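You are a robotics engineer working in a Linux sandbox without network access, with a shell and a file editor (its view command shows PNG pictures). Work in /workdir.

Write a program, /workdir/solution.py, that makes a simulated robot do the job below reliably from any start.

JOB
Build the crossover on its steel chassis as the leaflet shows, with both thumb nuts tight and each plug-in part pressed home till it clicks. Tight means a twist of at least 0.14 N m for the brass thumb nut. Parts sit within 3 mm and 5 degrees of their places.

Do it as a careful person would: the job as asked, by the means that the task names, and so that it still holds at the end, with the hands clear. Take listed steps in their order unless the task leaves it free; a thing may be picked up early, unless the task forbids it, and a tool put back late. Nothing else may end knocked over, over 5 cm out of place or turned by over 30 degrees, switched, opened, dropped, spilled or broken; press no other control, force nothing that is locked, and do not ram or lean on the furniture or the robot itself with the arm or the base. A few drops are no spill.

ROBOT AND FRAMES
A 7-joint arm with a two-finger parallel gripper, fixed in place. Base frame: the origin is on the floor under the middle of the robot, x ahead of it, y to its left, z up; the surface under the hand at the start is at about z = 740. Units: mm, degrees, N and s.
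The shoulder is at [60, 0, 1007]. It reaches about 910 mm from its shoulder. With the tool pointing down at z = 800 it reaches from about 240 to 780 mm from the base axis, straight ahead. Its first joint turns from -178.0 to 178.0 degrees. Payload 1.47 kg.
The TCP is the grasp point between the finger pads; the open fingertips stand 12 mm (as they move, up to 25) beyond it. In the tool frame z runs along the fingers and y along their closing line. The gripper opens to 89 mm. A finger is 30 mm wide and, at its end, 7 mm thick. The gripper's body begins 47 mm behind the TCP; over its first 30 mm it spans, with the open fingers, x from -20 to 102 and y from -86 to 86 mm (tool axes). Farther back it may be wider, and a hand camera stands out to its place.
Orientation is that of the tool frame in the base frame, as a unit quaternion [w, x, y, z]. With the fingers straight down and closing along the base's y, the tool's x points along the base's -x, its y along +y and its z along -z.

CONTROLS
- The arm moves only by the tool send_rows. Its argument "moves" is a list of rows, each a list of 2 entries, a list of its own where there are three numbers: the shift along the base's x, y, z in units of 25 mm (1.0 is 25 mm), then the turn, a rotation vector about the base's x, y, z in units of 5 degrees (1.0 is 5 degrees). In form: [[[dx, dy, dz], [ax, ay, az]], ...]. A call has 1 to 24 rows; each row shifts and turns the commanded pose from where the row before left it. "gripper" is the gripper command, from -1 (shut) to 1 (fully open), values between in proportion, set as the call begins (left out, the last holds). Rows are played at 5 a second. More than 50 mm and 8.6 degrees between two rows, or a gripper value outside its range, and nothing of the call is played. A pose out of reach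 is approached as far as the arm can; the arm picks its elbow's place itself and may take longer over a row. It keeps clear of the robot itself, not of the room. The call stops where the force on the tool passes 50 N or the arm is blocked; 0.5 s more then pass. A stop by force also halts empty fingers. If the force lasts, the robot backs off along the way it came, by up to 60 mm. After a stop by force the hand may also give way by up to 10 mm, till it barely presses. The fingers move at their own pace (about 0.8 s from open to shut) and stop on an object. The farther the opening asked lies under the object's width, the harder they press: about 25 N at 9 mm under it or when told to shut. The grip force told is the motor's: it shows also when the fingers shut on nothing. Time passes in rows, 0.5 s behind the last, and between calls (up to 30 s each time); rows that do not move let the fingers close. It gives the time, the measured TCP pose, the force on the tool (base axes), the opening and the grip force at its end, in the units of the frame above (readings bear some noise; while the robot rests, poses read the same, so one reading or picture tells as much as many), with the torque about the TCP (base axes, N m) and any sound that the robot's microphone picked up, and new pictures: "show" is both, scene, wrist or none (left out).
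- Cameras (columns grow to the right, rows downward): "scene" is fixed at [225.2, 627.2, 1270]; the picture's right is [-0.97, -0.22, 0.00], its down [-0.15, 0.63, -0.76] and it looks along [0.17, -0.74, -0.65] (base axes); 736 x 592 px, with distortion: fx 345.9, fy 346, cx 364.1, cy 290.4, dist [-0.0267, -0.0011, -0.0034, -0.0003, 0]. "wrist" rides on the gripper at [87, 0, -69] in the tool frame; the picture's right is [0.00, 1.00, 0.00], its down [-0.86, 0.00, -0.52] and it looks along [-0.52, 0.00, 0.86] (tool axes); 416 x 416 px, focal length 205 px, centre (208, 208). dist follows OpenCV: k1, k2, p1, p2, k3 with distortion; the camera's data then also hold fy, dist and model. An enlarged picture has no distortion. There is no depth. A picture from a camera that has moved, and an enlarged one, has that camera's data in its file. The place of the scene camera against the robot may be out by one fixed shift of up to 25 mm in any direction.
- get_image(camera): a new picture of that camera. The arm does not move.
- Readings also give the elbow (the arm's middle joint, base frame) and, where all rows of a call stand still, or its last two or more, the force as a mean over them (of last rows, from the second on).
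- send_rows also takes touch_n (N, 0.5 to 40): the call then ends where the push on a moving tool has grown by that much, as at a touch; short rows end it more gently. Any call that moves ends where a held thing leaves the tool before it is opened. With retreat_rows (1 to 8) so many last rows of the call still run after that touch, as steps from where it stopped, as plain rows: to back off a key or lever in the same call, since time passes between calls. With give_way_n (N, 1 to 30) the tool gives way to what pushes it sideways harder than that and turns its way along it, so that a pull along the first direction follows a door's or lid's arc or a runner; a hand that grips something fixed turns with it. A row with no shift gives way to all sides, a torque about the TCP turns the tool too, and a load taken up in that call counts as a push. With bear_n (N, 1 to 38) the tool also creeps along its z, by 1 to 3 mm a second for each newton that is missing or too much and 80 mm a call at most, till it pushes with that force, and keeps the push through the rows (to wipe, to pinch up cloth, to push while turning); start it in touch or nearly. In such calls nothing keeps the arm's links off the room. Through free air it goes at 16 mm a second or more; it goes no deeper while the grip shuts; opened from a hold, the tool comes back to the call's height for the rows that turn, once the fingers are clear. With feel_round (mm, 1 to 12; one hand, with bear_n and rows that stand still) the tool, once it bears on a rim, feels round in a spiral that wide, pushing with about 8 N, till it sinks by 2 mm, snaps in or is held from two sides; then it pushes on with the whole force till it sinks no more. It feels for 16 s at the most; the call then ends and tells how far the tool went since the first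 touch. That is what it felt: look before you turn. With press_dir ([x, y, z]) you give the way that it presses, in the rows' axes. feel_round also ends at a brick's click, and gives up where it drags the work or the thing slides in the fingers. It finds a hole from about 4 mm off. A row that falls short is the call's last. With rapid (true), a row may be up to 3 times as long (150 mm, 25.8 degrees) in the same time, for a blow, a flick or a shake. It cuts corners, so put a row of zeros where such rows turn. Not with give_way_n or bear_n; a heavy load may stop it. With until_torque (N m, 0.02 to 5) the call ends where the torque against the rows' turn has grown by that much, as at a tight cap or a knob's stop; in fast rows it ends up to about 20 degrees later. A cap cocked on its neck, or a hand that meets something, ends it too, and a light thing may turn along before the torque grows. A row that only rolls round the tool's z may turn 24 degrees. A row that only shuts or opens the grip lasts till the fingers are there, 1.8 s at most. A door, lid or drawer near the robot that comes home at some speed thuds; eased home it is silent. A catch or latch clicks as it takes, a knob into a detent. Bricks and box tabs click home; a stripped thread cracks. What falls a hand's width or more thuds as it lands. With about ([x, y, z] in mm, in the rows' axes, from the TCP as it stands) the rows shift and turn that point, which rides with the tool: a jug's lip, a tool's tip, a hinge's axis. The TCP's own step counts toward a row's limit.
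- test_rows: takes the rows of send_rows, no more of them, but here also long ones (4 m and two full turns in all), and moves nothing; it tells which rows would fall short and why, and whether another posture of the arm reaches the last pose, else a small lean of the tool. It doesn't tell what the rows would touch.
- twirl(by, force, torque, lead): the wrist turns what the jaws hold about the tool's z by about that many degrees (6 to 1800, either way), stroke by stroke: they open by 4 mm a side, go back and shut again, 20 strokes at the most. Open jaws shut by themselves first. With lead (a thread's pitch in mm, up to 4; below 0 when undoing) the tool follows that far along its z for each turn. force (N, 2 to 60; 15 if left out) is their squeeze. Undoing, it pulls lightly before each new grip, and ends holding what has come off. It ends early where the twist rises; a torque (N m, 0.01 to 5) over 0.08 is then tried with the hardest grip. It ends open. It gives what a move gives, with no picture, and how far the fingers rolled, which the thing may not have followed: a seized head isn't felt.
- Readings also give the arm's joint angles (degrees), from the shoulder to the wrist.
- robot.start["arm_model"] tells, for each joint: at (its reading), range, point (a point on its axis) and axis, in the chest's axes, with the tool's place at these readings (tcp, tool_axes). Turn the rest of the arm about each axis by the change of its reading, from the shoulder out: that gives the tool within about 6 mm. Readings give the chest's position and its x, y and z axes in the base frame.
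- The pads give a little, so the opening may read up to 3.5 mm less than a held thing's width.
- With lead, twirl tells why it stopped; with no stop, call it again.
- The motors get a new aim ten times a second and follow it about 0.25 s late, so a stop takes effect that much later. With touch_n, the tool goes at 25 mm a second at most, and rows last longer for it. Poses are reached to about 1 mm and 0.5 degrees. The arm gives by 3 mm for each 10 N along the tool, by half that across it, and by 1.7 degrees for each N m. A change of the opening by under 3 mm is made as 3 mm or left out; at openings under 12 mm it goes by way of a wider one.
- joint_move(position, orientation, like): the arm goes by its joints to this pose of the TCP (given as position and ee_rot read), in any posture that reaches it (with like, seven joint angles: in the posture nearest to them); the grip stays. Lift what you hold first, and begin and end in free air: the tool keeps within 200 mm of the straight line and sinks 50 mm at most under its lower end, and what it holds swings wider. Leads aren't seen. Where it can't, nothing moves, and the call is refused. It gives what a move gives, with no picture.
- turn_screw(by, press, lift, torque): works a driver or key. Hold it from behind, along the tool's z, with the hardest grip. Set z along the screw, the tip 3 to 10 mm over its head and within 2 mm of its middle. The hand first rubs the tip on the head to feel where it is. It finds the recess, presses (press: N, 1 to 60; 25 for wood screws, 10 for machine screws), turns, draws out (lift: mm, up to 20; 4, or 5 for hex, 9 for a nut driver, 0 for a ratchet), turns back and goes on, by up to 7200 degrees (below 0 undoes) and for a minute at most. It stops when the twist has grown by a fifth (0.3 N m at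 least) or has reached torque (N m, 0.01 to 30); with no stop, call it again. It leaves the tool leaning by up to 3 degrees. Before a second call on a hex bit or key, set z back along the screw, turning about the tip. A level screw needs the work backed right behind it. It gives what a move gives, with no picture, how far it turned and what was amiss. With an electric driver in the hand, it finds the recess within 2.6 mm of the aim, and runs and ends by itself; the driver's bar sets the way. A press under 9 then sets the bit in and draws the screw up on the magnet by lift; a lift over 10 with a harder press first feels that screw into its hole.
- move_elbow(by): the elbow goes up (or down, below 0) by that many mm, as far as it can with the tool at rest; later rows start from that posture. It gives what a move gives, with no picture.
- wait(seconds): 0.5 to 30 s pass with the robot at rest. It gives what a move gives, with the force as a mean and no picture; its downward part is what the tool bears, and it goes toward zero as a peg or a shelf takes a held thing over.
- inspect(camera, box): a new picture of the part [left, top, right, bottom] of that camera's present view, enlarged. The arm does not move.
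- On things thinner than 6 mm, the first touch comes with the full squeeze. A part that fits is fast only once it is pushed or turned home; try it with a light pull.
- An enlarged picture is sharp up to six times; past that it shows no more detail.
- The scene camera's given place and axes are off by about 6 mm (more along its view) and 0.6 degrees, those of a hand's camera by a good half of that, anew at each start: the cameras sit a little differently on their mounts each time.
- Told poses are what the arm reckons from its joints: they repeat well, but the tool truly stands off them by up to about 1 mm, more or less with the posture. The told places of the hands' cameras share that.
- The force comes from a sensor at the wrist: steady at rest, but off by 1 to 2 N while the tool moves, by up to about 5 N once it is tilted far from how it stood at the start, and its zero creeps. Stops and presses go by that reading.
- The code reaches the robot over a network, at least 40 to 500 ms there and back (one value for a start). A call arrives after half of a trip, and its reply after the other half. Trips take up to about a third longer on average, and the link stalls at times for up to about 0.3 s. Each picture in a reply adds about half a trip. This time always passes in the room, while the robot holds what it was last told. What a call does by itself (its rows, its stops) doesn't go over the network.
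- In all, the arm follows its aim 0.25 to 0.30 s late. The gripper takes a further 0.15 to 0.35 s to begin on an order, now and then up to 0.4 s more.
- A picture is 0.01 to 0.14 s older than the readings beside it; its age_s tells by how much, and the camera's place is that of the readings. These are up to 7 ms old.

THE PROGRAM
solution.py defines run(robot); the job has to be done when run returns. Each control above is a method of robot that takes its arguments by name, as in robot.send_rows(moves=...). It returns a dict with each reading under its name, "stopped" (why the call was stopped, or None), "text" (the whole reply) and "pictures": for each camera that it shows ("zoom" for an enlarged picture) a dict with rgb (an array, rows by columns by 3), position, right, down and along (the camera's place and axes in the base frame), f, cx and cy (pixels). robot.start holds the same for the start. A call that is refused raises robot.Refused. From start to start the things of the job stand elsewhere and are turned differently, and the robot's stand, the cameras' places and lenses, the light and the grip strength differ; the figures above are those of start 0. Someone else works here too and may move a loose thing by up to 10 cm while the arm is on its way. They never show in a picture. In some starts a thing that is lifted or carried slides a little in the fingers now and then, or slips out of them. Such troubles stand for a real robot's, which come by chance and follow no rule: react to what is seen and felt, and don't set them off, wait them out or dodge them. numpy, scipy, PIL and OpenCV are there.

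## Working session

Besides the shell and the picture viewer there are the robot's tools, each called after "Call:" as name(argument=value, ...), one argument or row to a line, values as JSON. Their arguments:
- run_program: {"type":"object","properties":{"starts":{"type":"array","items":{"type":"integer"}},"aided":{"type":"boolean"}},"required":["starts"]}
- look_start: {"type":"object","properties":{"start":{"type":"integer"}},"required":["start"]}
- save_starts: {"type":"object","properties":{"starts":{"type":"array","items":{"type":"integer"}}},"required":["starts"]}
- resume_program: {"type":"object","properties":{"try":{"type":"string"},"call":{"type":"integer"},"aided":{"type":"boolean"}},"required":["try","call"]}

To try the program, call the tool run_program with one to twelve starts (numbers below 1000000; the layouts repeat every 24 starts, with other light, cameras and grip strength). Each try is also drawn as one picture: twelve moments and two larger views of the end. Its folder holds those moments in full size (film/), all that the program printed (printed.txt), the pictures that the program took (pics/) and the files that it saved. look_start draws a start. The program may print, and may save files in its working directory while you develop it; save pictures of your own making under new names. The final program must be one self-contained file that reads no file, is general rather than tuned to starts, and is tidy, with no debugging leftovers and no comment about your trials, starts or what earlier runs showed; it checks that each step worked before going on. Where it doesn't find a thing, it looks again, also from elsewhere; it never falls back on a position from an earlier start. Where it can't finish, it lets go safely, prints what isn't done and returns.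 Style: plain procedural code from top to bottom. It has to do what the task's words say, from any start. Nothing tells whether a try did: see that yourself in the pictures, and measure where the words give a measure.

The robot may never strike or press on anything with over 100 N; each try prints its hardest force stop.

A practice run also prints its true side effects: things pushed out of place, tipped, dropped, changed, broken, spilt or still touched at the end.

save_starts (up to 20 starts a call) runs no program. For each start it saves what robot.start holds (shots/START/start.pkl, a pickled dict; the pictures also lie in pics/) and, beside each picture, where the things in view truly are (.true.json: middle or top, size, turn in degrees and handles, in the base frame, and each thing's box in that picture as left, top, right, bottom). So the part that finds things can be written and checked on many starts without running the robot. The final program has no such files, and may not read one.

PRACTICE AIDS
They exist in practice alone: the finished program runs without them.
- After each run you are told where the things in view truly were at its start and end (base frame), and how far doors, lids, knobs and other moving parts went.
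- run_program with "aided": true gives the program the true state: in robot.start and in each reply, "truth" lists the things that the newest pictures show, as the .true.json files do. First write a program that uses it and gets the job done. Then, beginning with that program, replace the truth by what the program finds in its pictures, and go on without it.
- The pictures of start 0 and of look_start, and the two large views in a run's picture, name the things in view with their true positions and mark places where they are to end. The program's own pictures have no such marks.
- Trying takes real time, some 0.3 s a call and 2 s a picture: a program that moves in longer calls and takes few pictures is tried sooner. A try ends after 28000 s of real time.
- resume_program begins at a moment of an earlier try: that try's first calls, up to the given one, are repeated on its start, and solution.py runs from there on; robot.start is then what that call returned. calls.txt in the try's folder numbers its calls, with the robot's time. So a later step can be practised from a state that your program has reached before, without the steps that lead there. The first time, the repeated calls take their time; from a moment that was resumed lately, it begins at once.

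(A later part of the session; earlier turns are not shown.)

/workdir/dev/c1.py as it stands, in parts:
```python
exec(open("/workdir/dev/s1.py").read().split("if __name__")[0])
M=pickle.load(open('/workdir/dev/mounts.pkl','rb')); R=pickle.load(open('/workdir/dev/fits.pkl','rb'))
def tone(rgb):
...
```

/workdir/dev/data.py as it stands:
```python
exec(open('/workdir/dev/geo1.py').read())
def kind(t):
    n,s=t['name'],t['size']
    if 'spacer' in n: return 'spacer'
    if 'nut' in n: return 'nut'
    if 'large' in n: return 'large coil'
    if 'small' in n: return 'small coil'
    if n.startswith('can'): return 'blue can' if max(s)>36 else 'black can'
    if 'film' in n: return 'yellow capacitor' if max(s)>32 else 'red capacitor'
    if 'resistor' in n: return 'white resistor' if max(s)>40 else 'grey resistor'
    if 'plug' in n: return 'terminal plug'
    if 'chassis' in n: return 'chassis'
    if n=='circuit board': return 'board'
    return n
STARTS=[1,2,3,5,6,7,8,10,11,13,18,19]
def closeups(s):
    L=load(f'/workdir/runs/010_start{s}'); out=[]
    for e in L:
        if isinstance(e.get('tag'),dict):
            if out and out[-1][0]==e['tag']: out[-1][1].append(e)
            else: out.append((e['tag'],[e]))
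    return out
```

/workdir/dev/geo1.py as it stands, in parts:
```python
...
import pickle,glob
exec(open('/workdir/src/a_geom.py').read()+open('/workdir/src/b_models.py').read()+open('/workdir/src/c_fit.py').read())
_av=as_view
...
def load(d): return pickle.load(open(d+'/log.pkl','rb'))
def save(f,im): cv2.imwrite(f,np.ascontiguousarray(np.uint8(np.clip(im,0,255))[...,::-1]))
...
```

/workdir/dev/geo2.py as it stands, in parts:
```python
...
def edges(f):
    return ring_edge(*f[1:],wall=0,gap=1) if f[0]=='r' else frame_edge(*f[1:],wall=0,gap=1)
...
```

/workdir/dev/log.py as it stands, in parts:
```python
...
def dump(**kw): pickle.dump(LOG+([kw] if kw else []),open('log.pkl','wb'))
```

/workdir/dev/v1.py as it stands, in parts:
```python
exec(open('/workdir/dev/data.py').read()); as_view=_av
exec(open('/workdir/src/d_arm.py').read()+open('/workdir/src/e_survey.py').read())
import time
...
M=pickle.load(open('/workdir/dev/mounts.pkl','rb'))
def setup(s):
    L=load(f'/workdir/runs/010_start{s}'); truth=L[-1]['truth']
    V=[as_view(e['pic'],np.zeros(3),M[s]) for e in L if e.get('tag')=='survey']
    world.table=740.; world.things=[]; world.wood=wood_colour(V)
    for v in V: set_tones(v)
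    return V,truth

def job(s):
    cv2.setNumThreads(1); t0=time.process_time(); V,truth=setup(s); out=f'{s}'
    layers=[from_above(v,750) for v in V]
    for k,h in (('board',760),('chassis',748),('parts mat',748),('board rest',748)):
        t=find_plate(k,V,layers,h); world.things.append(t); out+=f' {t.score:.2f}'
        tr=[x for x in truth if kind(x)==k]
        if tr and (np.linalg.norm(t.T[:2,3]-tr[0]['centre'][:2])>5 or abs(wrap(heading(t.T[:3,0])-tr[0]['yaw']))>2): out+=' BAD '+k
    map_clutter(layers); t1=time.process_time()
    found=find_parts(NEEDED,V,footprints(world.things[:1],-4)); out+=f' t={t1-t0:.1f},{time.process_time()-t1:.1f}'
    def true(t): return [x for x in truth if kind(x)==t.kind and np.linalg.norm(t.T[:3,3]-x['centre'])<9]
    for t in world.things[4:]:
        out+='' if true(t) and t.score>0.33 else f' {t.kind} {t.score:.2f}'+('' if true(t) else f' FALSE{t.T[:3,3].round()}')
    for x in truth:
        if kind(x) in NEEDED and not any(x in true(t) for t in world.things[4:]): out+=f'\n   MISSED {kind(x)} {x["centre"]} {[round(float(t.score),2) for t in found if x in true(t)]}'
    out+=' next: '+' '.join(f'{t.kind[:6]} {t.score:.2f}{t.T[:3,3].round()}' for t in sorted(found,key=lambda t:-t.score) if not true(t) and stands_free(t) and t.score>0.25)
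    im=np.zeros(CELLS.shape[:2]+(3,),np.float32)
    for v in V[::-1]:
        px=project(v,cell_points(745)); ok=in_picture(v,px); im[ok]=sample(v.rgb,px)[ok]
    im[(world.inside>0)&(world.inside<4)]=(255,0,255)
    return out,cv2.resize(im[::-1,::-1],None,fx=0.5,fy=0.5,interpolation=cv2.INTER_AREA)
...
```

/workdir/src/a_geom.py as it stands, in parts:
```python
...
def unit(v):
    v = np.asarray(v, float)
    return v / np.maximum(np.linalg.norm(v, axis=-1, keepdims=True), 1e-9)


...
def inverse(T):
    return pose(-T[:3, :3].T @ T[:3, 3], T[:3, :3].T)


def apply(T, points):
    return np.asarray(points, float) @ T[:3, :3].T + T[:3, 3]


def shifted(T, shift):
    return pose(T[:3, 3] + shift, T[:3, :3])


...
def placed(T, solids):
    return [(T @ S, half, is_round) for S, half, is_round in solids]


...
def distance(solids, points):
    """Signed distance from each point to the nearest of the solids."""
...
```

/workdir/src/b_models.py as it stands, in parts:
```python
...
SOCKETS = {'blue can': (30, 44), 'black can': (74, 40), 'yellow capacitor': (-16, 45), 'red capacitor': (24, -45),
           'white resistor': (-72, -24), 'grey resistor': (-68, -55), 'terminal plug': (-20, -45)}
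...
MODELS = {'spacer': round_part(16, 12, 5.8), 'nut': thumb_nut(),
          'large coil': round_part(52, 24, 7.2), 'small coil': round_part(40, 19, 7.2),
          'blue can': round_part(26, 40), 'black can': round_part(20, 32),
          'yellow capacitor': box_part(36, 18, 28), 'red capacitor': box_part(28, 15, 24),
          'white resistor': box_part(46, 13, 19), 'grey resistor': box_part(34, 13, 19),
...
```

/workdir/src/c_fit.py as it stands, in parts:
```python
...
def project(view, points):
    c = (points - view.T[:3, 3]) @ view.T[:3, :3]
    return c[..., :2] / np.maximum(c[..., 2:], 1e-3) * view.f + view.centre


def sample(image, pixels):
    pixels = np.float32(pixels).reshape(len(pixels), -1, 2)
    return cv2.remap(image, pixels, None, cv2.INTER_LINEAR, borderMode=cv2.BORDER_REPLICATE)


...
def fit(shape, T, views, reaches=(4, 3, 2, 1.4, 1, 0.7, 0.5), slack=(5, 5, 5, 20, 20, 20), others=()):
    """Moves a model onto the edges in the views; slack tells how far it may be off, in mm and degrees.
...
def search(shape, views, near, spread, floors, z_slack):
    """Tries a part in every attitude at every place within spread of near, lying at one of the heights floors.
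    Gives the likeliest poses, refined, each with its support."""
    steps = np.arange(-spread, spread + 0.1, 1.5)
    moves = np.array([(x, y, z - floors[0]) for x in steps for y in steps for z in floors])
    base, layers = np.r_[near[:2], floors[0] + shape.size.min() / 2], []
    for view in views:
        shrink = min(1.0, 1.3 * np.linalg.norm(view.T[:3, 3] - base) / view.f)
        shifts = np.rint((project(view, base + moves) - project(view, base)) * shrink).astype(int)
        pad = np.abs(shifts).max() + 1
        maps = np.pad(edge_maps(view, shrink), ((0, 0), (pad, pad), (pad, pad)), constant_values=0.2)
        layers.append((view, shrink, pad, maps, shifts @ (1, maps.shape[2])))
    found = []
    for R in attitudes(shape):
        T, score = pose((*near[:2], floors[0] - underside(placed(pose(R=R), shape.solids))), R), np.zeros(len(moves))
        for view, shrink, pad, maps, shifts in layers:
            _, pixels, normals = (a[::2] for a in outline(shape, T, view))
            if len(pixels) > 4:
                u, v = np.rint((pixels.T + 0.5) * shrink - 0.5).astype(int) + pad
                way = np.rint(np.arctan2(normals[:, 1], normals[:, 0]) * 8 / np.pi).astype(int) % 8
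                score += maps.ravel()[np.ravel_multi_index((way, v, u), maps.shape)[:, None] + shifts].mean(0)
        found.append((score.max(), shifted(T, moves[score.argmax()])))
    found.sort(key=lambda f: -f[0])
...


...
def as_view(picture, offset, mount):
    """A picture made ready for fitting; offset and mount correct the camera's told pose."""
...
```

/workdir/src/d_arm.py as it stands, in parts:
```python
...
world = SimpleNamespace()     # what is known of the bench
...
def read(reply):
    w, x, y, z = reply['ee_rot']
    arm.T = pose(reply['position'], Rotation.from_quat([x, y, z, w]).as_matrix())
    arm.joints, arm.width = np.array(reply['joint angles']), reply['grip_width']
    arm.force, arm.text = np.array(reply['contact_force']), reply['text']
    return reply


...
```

View /tmp/m.png

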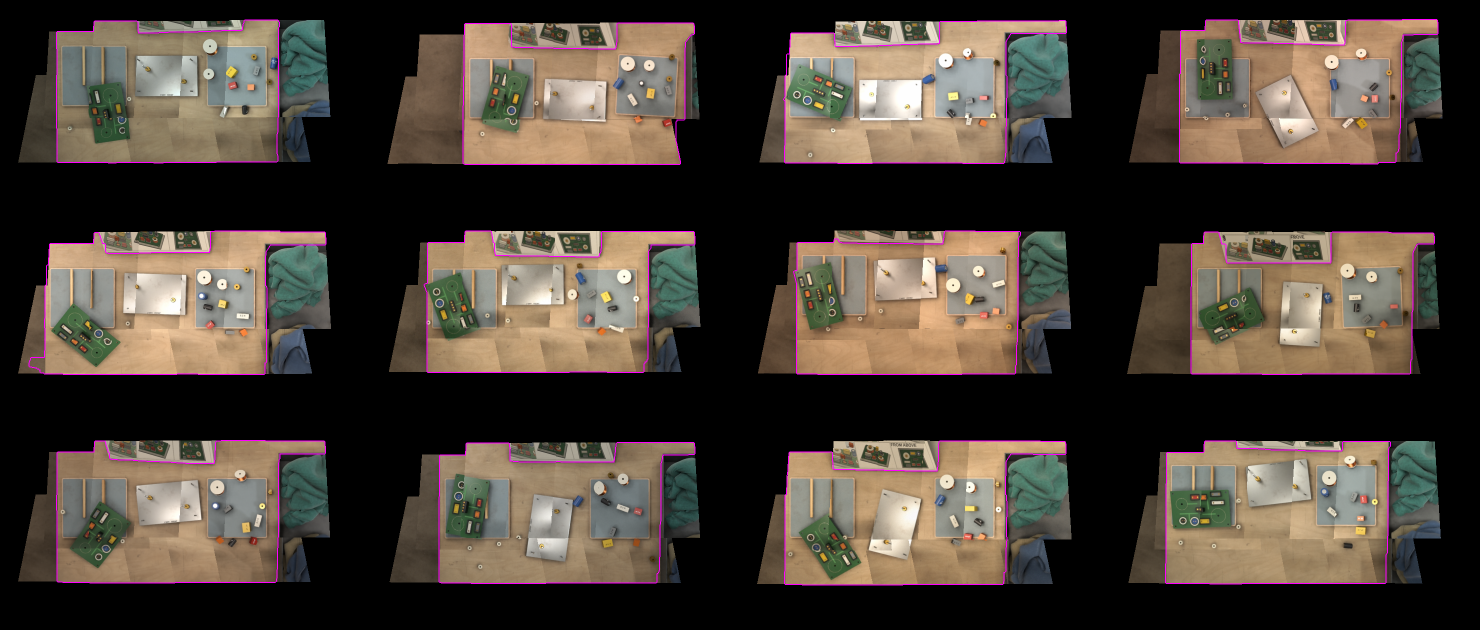

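```bash
cd /workdir && python3 - <<'E'
s=open('src/e_survey.py').read()
s=s.replace("def views_of(views, point, most):","def views_of(views, point, most, border):").replace("project(view, point), -20)","project(view, point), border)")
s=s.replace("views_of(views, np.r_[place, height], 4)","views_of(views, np.r_[place, height], 4, -20)")
s=s.replace("recognise(kind, views_of(views, point, 2), point","recognise(kind, views_of(views, point, 2, 12) or views_of(views, point, 1, -5), point")
s=s.replace("(world.inside < 8)","(world.outside > 4)")
open('src/e_survey.py','w').write(s)
s=open('dev/v1.py').read()
s=s.replace("""    layers=[from_above(v,750) for v in V]
    for k,h in (('board',760),('chassis',748),('parts mat',748),('board rest',748)):
        t=find_plate(k,V,layers,h); world""","""    layers=[from_above(v,750) for v in V]
    import os; cache=f'/tmp/plates{s}.pkl'
    if not os.path.exists(cache):
        for k,h in (('board',760),('chassis',748),('parts mat',748),('board rest',748)): world.things.append(find_plate(k,V,layers,h))
        pickle.dump(world.things,open(cache,'wb'))
    world.things=[]
    for t in pickle.load(open(cache,'rb')):
        k=t.kind; world""")
open('dev/v1.py','w').write(s)
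E
export OMP_NUM_THREADS=1 OPENBLAS_NUM_THREADS=1; time python3 dev/v1.py
```

```text
1 0.18 0.28 0.16 0.21 t=9.8,11.6 black can 0.34 FALSE[ 582. -143.  763.]
   MISSED black can [582.0, -144.0, 754.0] [0.24]
   MISSED terminal plug [624.0, -100.0, 756.0] [] next: black  0.34[ 582. -143.  763.]
2 0.20 0.33 0.18 0.18 t=9.3,11.7 red capacitor 0.49 FALSE[ 528. -346.  757.] spacer 0.31 FALSE[ 919. -144.  750.] blue can 0.31
   MISSED spacer [500.0, 254.0, 746.0] []
   MISSED nut [785.0, -365.0, 754.0] []
   MISSED red capacitor [528.0, -349.0, 747.0] [] next: red ca 0.49[ 528. -346.  757.] spacer 0.31[ 919. -144.  750.]
3 0.27 0.31 0.46 0.18 t=3.9,11.6 spacer 0.65 FALSE[923.  38. 748.]
   MISSED nut [555.0, -179.0, 754.0] []
   MISSED spacer [605.0, 418.0, 754.0] [] next: spacer 0.65[923.  38. 748.]
5 0.31 0.29 0.40 0.11 t=4.3,11.9 terminal plug 0.44 FALSE[ 625. -183.  755.] red capacitor 0.32
   MISSED spacer [547.0, 454.0, 754.0] []
   MISSED spacer [580.0, 529.0, 754.0] [] next: termin 0.44[ 625. -183.  755.]
6 0.29 0.27 0.37 0.32 t=3.9,10.5 spacer 0.26 FALSE[882. 423. 748.]
   MISSED spacer [580.0, 485.0, 754.0] [] next: white  0.37[609. 112. 772.] spacer 0.26[882. 423. 748.] white  0.25[687. 332. 756.]
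7 0.16 0.28 0.18 0.18 t=7.9,13.3 black can 0.38 FALSE[ 868. -290.  750.] spacer 0.32 FALSE[837. -72. 750.] blue can 0.32 red capacitor 0.31
   MISSED black can [625.0, -137.0, 758.0] [0.24]
   MISSED spacer [523.0, 467.0, 746.0] [] next: black  0.38[ 868. -290.  750.] spacer 0.32[837. -72. 750.]
8 0.24 0.28 0.31 0.19 t=5.6,15.7 blue can 0.33 terminal plug 0.32 black can 0.23
   MISSED nut [849.0, -215.0, 751.0] [] next: 
10 0.23 0.33 0.52 0.20 t=4.7,10.9
   MISSED nut [769.0, -321.0, 754.0] [] next: 
11 0.24 0.32 0.39 0.25 t=6.1,12.7 nut 0.32 black can 0.28 next: 
13 0.26 0.35 0.43 0.21 t=4.5,8.7 terminal plug 0.52 FALSE[ 530. -226.  752.] next: termin 0.52[ 530. -226.  752.]
18 0.24 0.26 0.35 0.33 t=5.4,14.5 spacer 0.37 FALSE[926.  42. 750.] black can 0.31 nut 0.29
   MISSED spacer [549.0, 414.0, 754.0] [] next: spacer 0.37[926.  42. 750.]
19 0.16 0.19 0.28 0.11 t=9.0,18.9 spacer 0.46 FALSE[592. 323. 755.] blue can 0.32 terminal plug 0.32 FALSE[ 625. -172.  760.] nut 0.27 small coil 0.27
   MISSED spacer [592.0, 319.0, 746.0] [] next: spacer 0.46[592. 323. 755.] termin 0.32[ 625. -172.  760.]
real	2m10.270s
user	3m46.149s
sys	0m3.423s
```

```bash
cd /workdir && cat > dev/v2.py <<'E'
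exec(open('/workdir/dev/v1.py').read().split("def job")[0])
cases=[(2,'spacer',(500,254,746)),(2,'nut',(785,-365,754)),(3,'nut',(555,-179,754)),(5,'spacer',(547,454,754)),(5,'spacer',(580,529,754)),(7,'black can',(625,-137,758)),(8,'nut',(849,-215,751)),(10,'nut',(769,-321,754)),(18,'spacer',(549,414,754)),(3,'spacer',(923,38,748))]
ims=[]
for s,k,c in cases:
    V,truth=setup(s); world.things=pickle.load(open(f'/tmp/plates{s}.pkl','rb')); c=np.array(c,float)
    map_clutter([from_above(v,750) for v in V]); layers=[from_above(v,755) for v in V]
    b=[(i,round(x,2)) for i,(x,p) in enumerate(blobs(k,layers,world.outside>4,30)) if np.linalg.norm(p-c[:2])<12]
    near=views_of(V,c,2,12); t=recognise(k,near,c,10.5,.25)
    print(s,k,b,len(near),round(t.score,2),(t.T[:3,3]-c).round(),stands_free(t),on_map(world.outside,c[None]),[sample(v.tones,project(v,c[None]+(5,0,6)))[0,0].round(2) for v in near])
    ims.append(np.vstack([cv2.resize(cv2.getRectSubPix(np.uint8(v.rgb),(60,60),tuple(project(v,c))),(140,140),interpolation=cv2.INTER_CUBIC) for v in (near*2)[:2]]))
save('/tmp/m.png',np.hstack(ims))
E
python3 dev/v2.py
```

```text
2 spacer [(16, 0.12)] 2 0.12 [ 0. -1. -0.] True [131.79013] [array([-0.13, -0.1 , -0.23], dtype=float32), array([-0.39,  0.01, -0.16], dtype=float32)]
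2 nut [(1, 0.37)] 1 0.65 [ 3. -2. -7.] False [52.524998] [array([ 0.12,  0.49, -0.47], dtype=float32)]
3 nut [(0, 0.41)] 2 0.49 [ 2. -0.  2.] True [44.885002] [array([ 0.01,  0.19, -0.3 ], dtype=float32), array([ 0.15,  0.74, -0.84], dtype=float32)]
5 spacer [(2, 0.33)] 2 0.49 [ 1.  2. -4.] False [101.23007] [array([-0.13, -0.14,  0.45], dtype=float32), array([-0.12, -0.12,  0.42], dtype=float32)]
5 spacer [(0, 0.37)] 2 0.58 [ 1.  1. -4.] False [29.605] [array([-0.12, -0.13,  0.45], dtype=float32), array([-0.14, -0.13,  0.39], dtype=float32)]
7 black can [(0, 0.37)] 2 0.24 [-0.  0. -0.] True [130.835] [array([-0.12, -0.21, -1.09], dtype=float32), array([-0.13, -0.21, -0.9 ], dtype=float32)]
8 nut [(4, 0.24)] 2 0.21 [ 5.  1. -0.] True [56.345] [array([-0.07,  0.31,  0.19], dtype=float32), array([-0.05,  0.36,  0.12], dtype=float32)]
10 nut [(0, 0.4)] 1 0.72 [ 3.  0. -5.] False [48.705] [array([ 0.09,  0.49, -0.52], dtype=float32)]
18 spacer [(0, 0.34)] 2 0.33 [ 3. -3.  2.] True [180.49522] [array([-0.11, -0.11,  0.26], dtype=float32), array([-0.11, -0.12,  0.18], dtype=float32)]
3 spacer [(9, 0.12)] 2 0.22 [-3.  0.  2.] True [1.91] [array([-0.12, -0.14,  0.25], dtype=float32), array([-0.05, -0.07, -0.39], dtype=float32)]
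```

View /tmp/m.png

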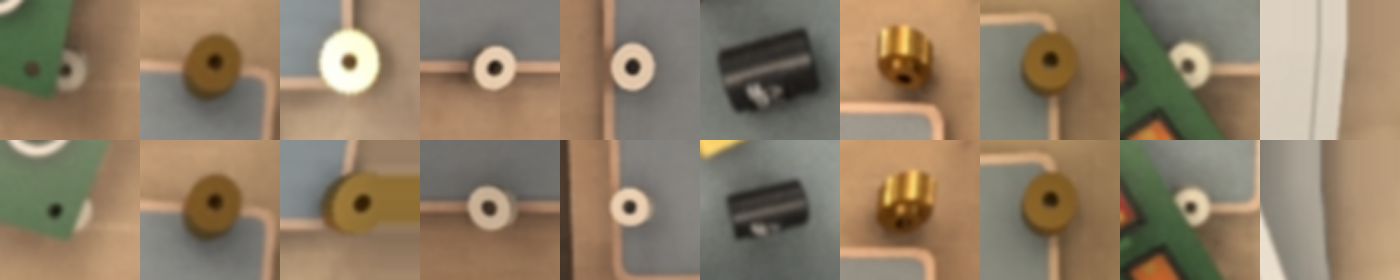

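```bash
cd /workdir && cat > dev/ed.py <<'E'
import re
class F:
    def __init__(s,p): s.p='/workdir/src/'+p; s.t=open(s.p).read()
    def __enter__(s): return s
    def __exit__(s,*a):
        if a[0] is None: open(s.p,'w').write(s.t.rstrip()+'\n')
    def fn(s,name,new):
        m=re.search(r'^def '+name+r'\(.*?(?=^[^\s]|\Z)',s.t,re.S|re.M)
        m=re.search(r'^def '+name+r'\(.*?\n(?=\n*(?:^[^\s]|\Z))',s.t,re.S|re.M); assert m,name
        s.t=s.t[:m.start()]+(new.strip('\n')+'\n' if new.strip() else '')+(s.t[m.end():] if new.strip() else s.t[m.end():].lstrip('\n'))
    def rep(s,a,b):
        assert s.t.count(a)==1,(s.t.count(a),a); s.t=s.t.replace(a,b)
E
python3 - <<'E'
import sys; sys.path.insert(0,'/workdir/dev')
from ed import F
with F('c_fit.py') as f:
    f.rep('''        found.append((score.max(), shifted(T, moves[score.argmax()])))
    found.sort(key=lambda f: -f[0])
    return [fit(shape, T, views, (3, 2.5, 2, 1.5, 1.2, 1, 0.7, 0.5, 0.5), (3, 3, z_slack, 20, 20, 20)) for _, T in found[:10]]''',
'''        for i, level in enumerate(found):
            best = score[i::len(floors)].argmax() * len(floors) + i
            level.append((score[best], shifted(T, moves[best])))
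    return [fit(shape, T, views, (3, 2.5, 2, 1.5, 1.2, 1, 0.7, 0.5, 0.5), (3, 3, z_slack, 20, 20, 20))
            for level in found for _, T in sorted(level, key=lambda f: -f[0])[:8]]''')
    f.rep("    found = []\n    for R in attitudes","    found = [[] for _ in floors]\n    for R in attitudes")
with F('e_survey.py') as f:
    f.fn('recognise','''
def sunk(part):
    """How deep a part would lie inside the bench or the large things, where it seems to be."""
    points = apply(part.T, part.shape.edges[:, 0])
    plates = [solid for t in world.things if t.kind not in NEEDED for solid in placed(t.T, t.shape.solids[:1])]
    return -min(distance(plates, points).min(), points[:, 2].min() - world.table)


def recognise(kind, views, near, spread, z_slack):
    """The likeliest pose of a part near a place, scored by its edges and its colour."""
    fits = search(MODELS[kind], views, near, spread, floors_near(near), z_slack)
    parts = [thing(kind, T, support * colour_match(kind, T, views) ** 0.5) for T, support in fits]
    return max(parts, key=lambda part: part.score - 0.1 * max(sunk(part) - 2, 0))
''')
    f.fn('stands_free','''
def stands_free(part):
    """Whether a part lies clear of the other parts and of the studs' collars."""
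    core = apply(part.T, [np.array(p) * part.shape.size * 0.2 for p in itertools.product((-1, 1), repeat=3)])
    others = [t for t in world.things if t is not part and t.kind in (*NEEDED, 'chassis')]
    return distance([s for t in others for s in placed(t.T, t.shape.solids[t.kind == 'chassis':])], core).min() > 0
''')
    f.rep("            if part.score > 0.2 and stands_free(part) and all","            part.score *= min(1, strength / 0.25)\n            if part.score > 0.15 and stands_free(part) and all")
    f.rep("(world.outside > 4)","(world.outside > 8)")
E
export OMP_NUM_THREADS=1 OPENBLAS_NUM_THREADS=1; time python3 dev/v1.py
cat > dev/v3.py <<'E'
exec(open('/workdir/dev/v1.py').read().split("def job")[0])
R=pickle.load(open('/workdir/dev/fits.pkl','rb')); rows={}
for s in STARTS:
    for (t,es),r in zip(closeups(s),[r for r in R if r[0]==s]):
        k=r[1]
        if k not in SOCKETS or r[4]<0.25 or r[5]>10: continue
        V=[as_view(e['pic'],np.zeros(3),M[s]) for e in es]; T=r[3]; sz=MODELS[k].size
        ax=2 if 'can' in k or 'plug' in k else 1
        f,v,sg=max(((unit(apply(inverse(T),v.T[:3,3])-sg*sz*np.eye(3)[ax]/2)[ax]*sg,v,sg) for v in V for sg in (-1,1)),key=lambda x:x[0])
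        T=fit(MODELS[k],T,[v],(1.5,1,.7,.5))[0]
        a,b=np.meshgrid(np.arange(-24,24,.4),np.arange(16,-16,-.4))
        P=np.stack([-a*sg,0*a+sg*sz[1]/2,b],-1) if ax==1 else np.stack([a,b,0*a+sg*sz[2]/2],-1)
        im=np.uint8(sample(v.rgb,project(v,apply(T,P)))); im[40,:8]=(255,0,255); im[40,-8:]=(255,0,255); cv2.putText(im,f'{f:.2f}',(2,10),0,.35,(255,0,255))
        rows.setdefault(k,[]).append(im)
save('/tmp/m.png',np.vstack([np.hstack((r+[0*r[0]]*12)[:12]) for r in rows.values()]))
E
python3 dev/v3.py
```

```text
1 0.18 0.28 0.16 0.21 t=0.6,12.3 black can 0.34 FALSE[ 582. -143.  763.]
   MISSED black can [582.0, -144.0, 754.0] []
   MISSED terminal plug [624.0, -100.0, 756.0] [] next: black  0.34[ 582. -143.  763.]
2 0.20 0.33 0.18 0.18 t=0.5,10.4 red capacitor 0.49 FALSE[ 528. -346.  757.] blue can 0.31
   MISSED spacer [500.0, 254.0, 746.0] []
   MISSED red capacitor [528.0, -349.0, 747.0] [] next: red ca 0.49[ 528. -346.  757.]
3 0.27 0.31 0.46 0.18 t=0.6,12.0
   MISSED nut [555.0, -179.0, 754.0] []
   MISSED spacer [605.0, 418.0, 754.0] [] next: 
5 0.31 0.29 0.40 0.11 t=0.5,12.3 terminal plug 0.44 FALSE[ 625. -183.  755.] red capacitor 0.32 next: termin 0.44[ 625. -183.  755.]
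6 0.29 0.27 0.37 0.32 t=0.6,12.0 blue can 0.30
   MISSED spacer [580.0, 485.0, 754.0] [] next: white  0.37[609. 112. 772.] white  0.25[687. 332. 756.]
7 0.16 0.28 0.18 0.18 t=0.5,16.2 blue can 0.32 red capacitor 0.31 black can 0.24
   MISSED spacer [523.0, 467.0, 746.0] [] next: 
8 0.24 0.28 0.31 0.19 t=0.5,16.6 blue can 0.33 terminal plug 0.32 black can 0.23 nut 0.18 next: 
10 0.23 0.33 0.52 0.20 t=0.5,11.5 next: 
11 0.24 0.32 0.39 0.25 t=0.5,13.2 nut 0.32 black can 0.28 next: 
13 0.26 0.35 0.43 0.21 t=0.5,10.0 terminal plug 0.52 FALSE[ 530. -226.  752.] next: termin 0.52[ 530. -226.  752.]
18 0.24 0.26 0.35 0.33 t=0.6,14.8 black can 0.31 nut 0.29 next: 
19 0.16 0.19 0.28 0.11 t=0.6,18.7 spacer 0.46 FALSE[592. 323. 755.] blue can 0.32 terminal plug 0.27 FALSE[ 625. -172.  760.] nut 0.27 small coil 0.27
   MISSED spacer [592.0, 319.0, 746.0] [] next: spacer 0.46[592. 323. 755.] termin 0.27[ 625. -172.  760.]
real	1m32.413s
user	2m45.284s
sys	0m4.704s
```

View /tmp/m.png

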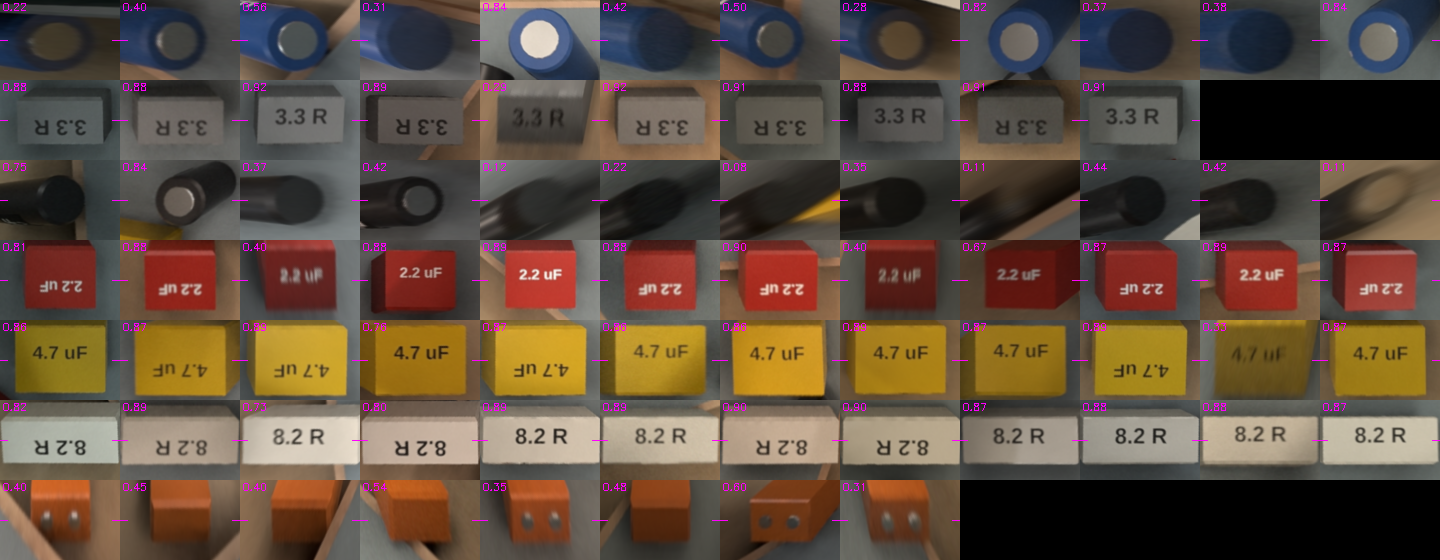

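```bash
cd /workdir && wc -l src/*.py dev/*.py && cat src/a_geom.py src/b_models.py
```

```text
  105 src/a_geom.py
  137 src/b_models.py
  163 src/c_fit.py
  226 src/d_arm.py
  189 src/e_survey.py
   33 dev/c1.py
   22 dev/data.py
   12 dev/ed.py
   17 dev/f1.py
    9 dev/f2.py
   32 dev/f3.py
   39 dev/f4.py
   16 dev/f5.py
   18 dev/f6.py
   33 dev/geo1.py
   39 dev/geo2.py
   20 dev/geo3.py
   19 dev/geo4.py
    9 dev/log.py
   17 dev/m1.py
   14 dev/m2.py
   27 dev/mock.py
   13 dev/mont.py
   65 dev/s1.py
   21 dev/s2.py
   39 dev/t1.py
   13 dev/u.py
   41 dev/v1.py
   11 dev/v2.py
   15 dev/v3.py
   72 dev/x0.py
 1486 total
"""Builds the loudspeaker crossover on its chassis, in the order of the leaflet."""
import itertools
from types import SimpleNamespace

import cv2
import numpy as np
from scipy.spatial.transform import Rotation

# ---------------------------------------------------------------- geometry
# Poses are 4 x 4 matrices; lengths are mm, angles degrees.

X, Y, Z = np.eye(3)


def unit(v):
    v = np.asarray(v, float)
    return v / np.maximum(np.linalg.norm(v, axis=-1, keepdims=True), 1e-9)


def turn(axis, degrees):
    return Rotation.from_rotvec(unit(axis) * np.radians(degrees)).as_matrix()


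def pose(p=(0, 0, 0), R=np.eye(3)):
    T = np.eye(4)
    T[:3, :3], T[:3, 3] = R, p
    return T


def inverse(T):
    return pose(-T[:3, :3].T @ T[:3, 3], T[:3, :3].T)


def apply(T, points):
    return np.asarray(points, float) @ T[:3, :3].T + T[:3, 3]


def shifted(T, shift):
    return pose(T[:3, 3] + shift, T[:3, :3])


def rotvec(R):
    return Rotation.from_matrix(R).as_rotvec()


def nudged(T, step):
    """T shifted by step[:3] and turned about its own origin by step[3:] (radians)."""
    return pose(T[:3, 3] + step[:3], Rotation.from_rotvec(step[3:]).as_matrix() @ T[:3, :3])


def angle(a, b):
    return float(np.degrees(np.arccos(np.clip(unit(a) @ unit(b), -1, 1))))


def heading(v):
    return float(np.degrees(np.arctan2(v[1], v[0])))


def wrap(degrees):
    return (degrees + 180) % 360 - 180


def block(middle, size, is_round=False):
    """A solid: a box, or a cylinder along z."""
    return pose(middle), np.array(size, float) / 2, is_round


def placed(T, solids):
    return [(T @ S, half, is_round) for S, half, is_round in solids]


def underside(solids):
    """The height of the lowest point of some solids."""
    return min(S[2, 3] - (half[0] * np.hypot(*S[2, :2]) + half[2] * abs(S[2, 2]) if is_round else np.abs(S[2, :3]) @ half)
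               for S, half, is_round in solids)


def distance(solids, points):
    """Signed distance from each point to the nearest of the solids."""
    nearest = np.full(len(points), 1e3)
    for S, half, is_round in solids:
        q = np.abs((points - S[:3, 3]) @ S[:3, :3])
        if is_round:
            q = np.stack([np.hypot(q[:, 0], q[:, 1]) - half[0], q[:, 2] - half[2]], 1)
        else:
            q = q - half
        gap = np.linalg.norm(np.maximum(q, 0), axis=1) + np.minimum(q.max(1), 0)
        nearest = np.minimum(nearest, gap)
    return nearest


def hidden(solids, eye, points):
    """Which of the points lie behind one of the solids as seen from the eye."""
    behind = np.zeros(len(points), bool)
    for S, half, is_round in solids:
        o, d = (eye - S[:3, 3]) @ S[:3, :3], (points - eye) @ S[:3, :3] + 1e-9
        a, b = (-half - o) / d, (half - o) / d
        enter, leave = np.minimum(a, b).max(1), np.maximum(a, b).min(1)
        if is_round:
            dd, od = (d[:, :2] ** 2).sum(1), d[:, :2] @ o[:2]
            root = np.sqrt(np.maximum(od ** 2 - dd * (o[:2] @ o[:2] - half[0] ** 2), 0))
            enter, leave = np.maximum(enter, (-od - root) / dd), np.minimum(leave, (root - od) / dd)
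        behind |= (np.minimum(leave, 1) - np.maximum(enter, 0)) * np.linalg.norm(d, axis=1) > 1.0
    return behind


# ---------------------------------------------------------------- what the things look like
# An edge is a row of sample points: place, direction, and the normals of the two faces that meet.

def line_edge(a, b, face1, face2, gap):
    a, b = np.array(a, float), np.array(b, float)
    n = max(2, int(np.linalg.norm(b - a) / gap))
    return np.array([[a + (b - a) * (i + 0.5) / n, unit(b - a), face1, face2] for i in range(n)])


def ring_edge(x, y, z, diameter, up=1, wall=1, gap=2.0):
    """A rim of a cylinder (wall=1), or of a hole or mark (wall=0), on a top (up=1) or bottom (-1)."""
    n = max(12, int(np.pi * diameter / gap))
    rows = []
    for a in np.arange(n) * 2 * np.pi / n:
        out = np.array([np.cos(a), np.sin(a), 0])
        rows.append([out * diameter / 2 + (x, y, z), np.cross(Z, out), up * Z, out if wall else up * Z])
    return np.array(rows)


def frame_edge(x, y, z, length, width, up=1, wall=1, gap=2.0, inset=0.5):
    """The same for the four sides of a rectangle, left out near its corners."""
    rows = []
    for out, along, reach, run in ((X, Y, length, width), (Y, X, width, length)):
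        for side in (-1, 1):
            middle, arm = out * side * reach / 2 + (x, y, z), along * (run / 2 - inset)
            rows.append(line_edge(middle - arm, middle + arm, up * Z, out * side if wall else up * Z, gap))
    return np.concatenate(rows)


def box_edges(length, width, height, gap=2.0):
    rows = [frame_edge(0, 0, up * height / 2, length, width, up, gap=gap, inset=1.5) for up in (-1, 1)]
    for sx, sy in itertools.product((-1, 1), repeat=2):
        corner = np.array([sx * length / 2, sy * width / 2, 0])
        rows.append(line_edge(corner - Z * (height / 2 - 1.5), corner + Z * (height / 2 - 1.5), sx * X, sy * Y, gap))
    return rows


def model(edges, solids, tubes=(), **more):
    """Tubes (x, y, lower z, upper z, diameter) are round walls, whose outline depends on the view."""
    return SimpleNamespace(edges=np.concatenate(edges), solids=solids, tubes=tubes, **more)


PINS = [(-105, -60), (105, -60), (105, 60), (-105, 60)]
STUDS = {'large coil': (-70, 25, 48), 'small coil': (75, -22, 43)}     # place and height over the plate
SOCKETS = {'blue can': (30, 44), 'black can': (74, 40), 'yellow capacitor': (-16, 45), 'red capacitor': (24, -45),
           'white resistor': (-72, -24), 'grey resistor': (-68, -55), 'terminal plug': (-20, -45)}
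MAT, PLATE, PIN, SPACER, BOARD, SOCKET = 8, 8, 22, 12, 3, 5      # heights
HANDLE = (44, 14, 20)      # the block in the middle of the board


def round_part(diameter, height, bore=0.0):
    edges = [ring_edge(0, 0, up * height / 2, diameter, up) for up in (-1, 1)]
    if bore:
        edges += [ring_edge(0, 0, up * height / 2, bore, up, wall=0, gap=1.0) for up in (-1, 1)]
    size = np.array([diameter, diameter, height], float)
    return model(edges, [block((0, 0, 0), size, True)], [(0, 0, -height / 2, height / 2, diameter)],
                 size=size, is_round=True, bore=bore)


def thumb_nut():
    """A knurled head on a short neck, which goes down."""
    edges = [ring_edge(0, 0, 6.5, 21.6), ring_edge(0, 0, -3.5, 21.6, -1), ring_edge(0, 0, -6.5, 14, -1)]
    edges += [ring_edge(0, 0, up * 6.5, 6.4, up, wall=0, gap=1.0) for up in (-1, 1)]
    solids = [block((0, 0, 1.5), (21.6, 21.6, 10), True), block((0, 0, -5), (14, 14, 3), True)]
    return model(edges, solids, [(0, 0, -3.5, 6.5, 21.6), (0, 0, -7, -3.5, 14)],
                 size=np.array([21.6, 21.6, 13]), is_round=True, bore=6.4)


def box_part(*size):
    return model(box_edges(*size), [block((0, 0, 0), size)], size=np.array(size, float), is_round=False, bore=0)


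def chassis_model():
    """Its origin is the middle of the plate's upper face."""
    edges = [frame_edge(0, 0, -0.4, 250, 160, gap=4, inset=3)]
    solids, tubes = [block((0, 0, -PLATE / 2), (250, 160, PLATE))], []
    for x, y, height in STUDS.values():
        edges += [ring_edge(x, y, 1.2, 18, -1, gap=1.2), ring_edge(x, y, SPACER - 1.2, 18, gap=1.2),
                  ring_edge(x, y, height, 4, wall=0)]
        solids += [block((x, y, SPACER / 2 - 0.6), (18, 18, SPACER - 1.2), True), block((x, y, height / 2), (6, 6, height), True)]
        tubes += [(x, y, 0, SPACER - 1.2, 18), (x, y, SPACER, height - 2, 6)]
    for x, y in PINS:
        edges.append(ring_edge(x, y, 0, 5, -1))
        solids.append(block((x, y, PIN / 2), (5, 5, PIN), True))
        tubes.append((x, y, 0, PIN - 3, 5))
    return model(edges, solids, tubes, size=np.array([250, 160, PLATE]))


def board_model():
    """Its origin is the middle of the upper face."""
    edges = [frame_edge(0, 0, 0, 230, 140, wall=0, gap=5, inset=4), frame_edge(0, 0, HANDLE[2], *HANDLE[:2], wall=0, gap=4)]
    edges += [ring_edge(x, y, 0, 6.4, wall=0) for x, y in PINS]
    edges += [ring_edge(x, y, 0, 7.2, wall=0) for x, y, _ in STUDS.values()]
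    tracks = [(-35, 18, 50, 4.2), (50, 14, 70, 4.2), (40, -22, 46, 4.2), (-35, -20, 4.2, 36), (4, -26, 4.2, 36), (50, 29, 4.2, 30)]
    edges += [frame_edge(x, y, 0, length, width, wall=0, gap=4) for x, y, length, width in tracks]
    solids = [block((0, 0, -BOARD / 2), (230, 140, BOARD)), block((0, 0, HANDLE[2] / 2), HANDLE)]
    for name, (x, y) in SOCKETS.items():
        length, width, _ = MODELS[name].size
        if MODELS[name].is_round:
            edges += [ring_edge(x, y, SOCKET, length + more, wall=0) for more in (0.8, 7.2)]
            continue
        edges.append(frame_edge(x, y, 0, length - 2, width - 2, wall=0))
        for side in (-1, 1):
            solids += [block((x, y + side * (width / 2 + 2), SOCKET / 2), (length + 7, 3, SOCKET)),
                       block((x + side * (length / 2 + 2), y, SOCKET / 2), (3, width, SOCKET))]
    return model(edges, solids, size=np.array([230, 140, BOARD]))


def mat_model(length, width, sticks=()):
    """Its origin is the middle of the upper face, which is grey-blue inside a wooden rim."""
    edges = [frame_edge(0, 0, 0, length - 8, width - 8, wall=0, gap=5, inset=8)]
    edges += [frame_edge(x, 40, 12, 10, 160, wall=0, gap=5) for x in sticks]
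    solids = [block((0, 0, -MAT / 2), (length, width, MAT))] + [block((x, 40, 6), (10, 160, 12)) for x in sticks]
    return model(edges, solids, size=np.array([length, width, MAT]))


MODELS = {'spacer': round_part(16, 12, 5.8), 'nut': thumb_nut(),
          'large coil': round_part(52, 24, 7.2), 'small coil': round_part(40, 19, 7.2),
          'blue can': round_part(26, 40), 'black can': round_part(20, 32),
          'yellow capacitor': box_part(36, 18, 28), 'red capacitor': box_part(28, 15, 24),
          'white resistor': box_part(46, 13, 19), 'grey resistor': box_part(34, 13, 19),
          'terminal plug': box_part(24, 17, 21), 'chassis': chassis_model(),
          'parts mat': mat_model(240, 240), 'board rest': mat_model(260, 240, (-40, 40))}
MODELS['board'] = board_model()


# Colours against that of the bench's wood, as logarithms: red over green, green over blue, and
# brightness; then how far each may stray.
NEUTRAL, BLUE_GREY = ((-0.14, -0.21, 0.3), (0.035, 0.04, 0.6)), ((-0.21, -0.25, 0.0), (0.035, 0.04, 0.5))
WHITE = ((-0.135, -0.165, 0.45), (0.04, 0.045, 0.35))
TONES = {'wood': ((0, 0, 0), (0.05, 0.06, 0.35)), 'chassis': NEUTRAL, 'parts mat': BLUE_GREY, 'board rest': BLUE_GREY,
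         'board': ((-0.42, 0.07, -0.4), (0.17, 0.13, 0.6)), 'large coil': WHITE, 'small coil': WHITE, 'white resistor': WHITE,
         'spacer': ((-0.11, -0.12, 0.35), (0.04, 0.045, 0.35)), 'nut': ((0.07, 0.5, -0.3), (0.12, 0.22, 1.0)),
         'blue can': ((-0.5, -0.65, -0.4), (0.22, 0.2, 0.8)), 'black can': ((-0.13, -0.22, -1.2), (0.08, 0.08, 0.55)),
         'yellow capacitor': ((0.02, 0.9, 0.2), (0.11, 0.4, 0.5)), 'red capacitor': ((0.75, -0.15, -0.6), (0.4, 0.14, 0.8)),
         'grey resistor': ((-0.16, -0.22, -0.25), (0.025, 0.03, 0.35)), 'terminal plug': ((0.45, 0.5, -0.2), (0.2, 0.3, 0.6))}
```

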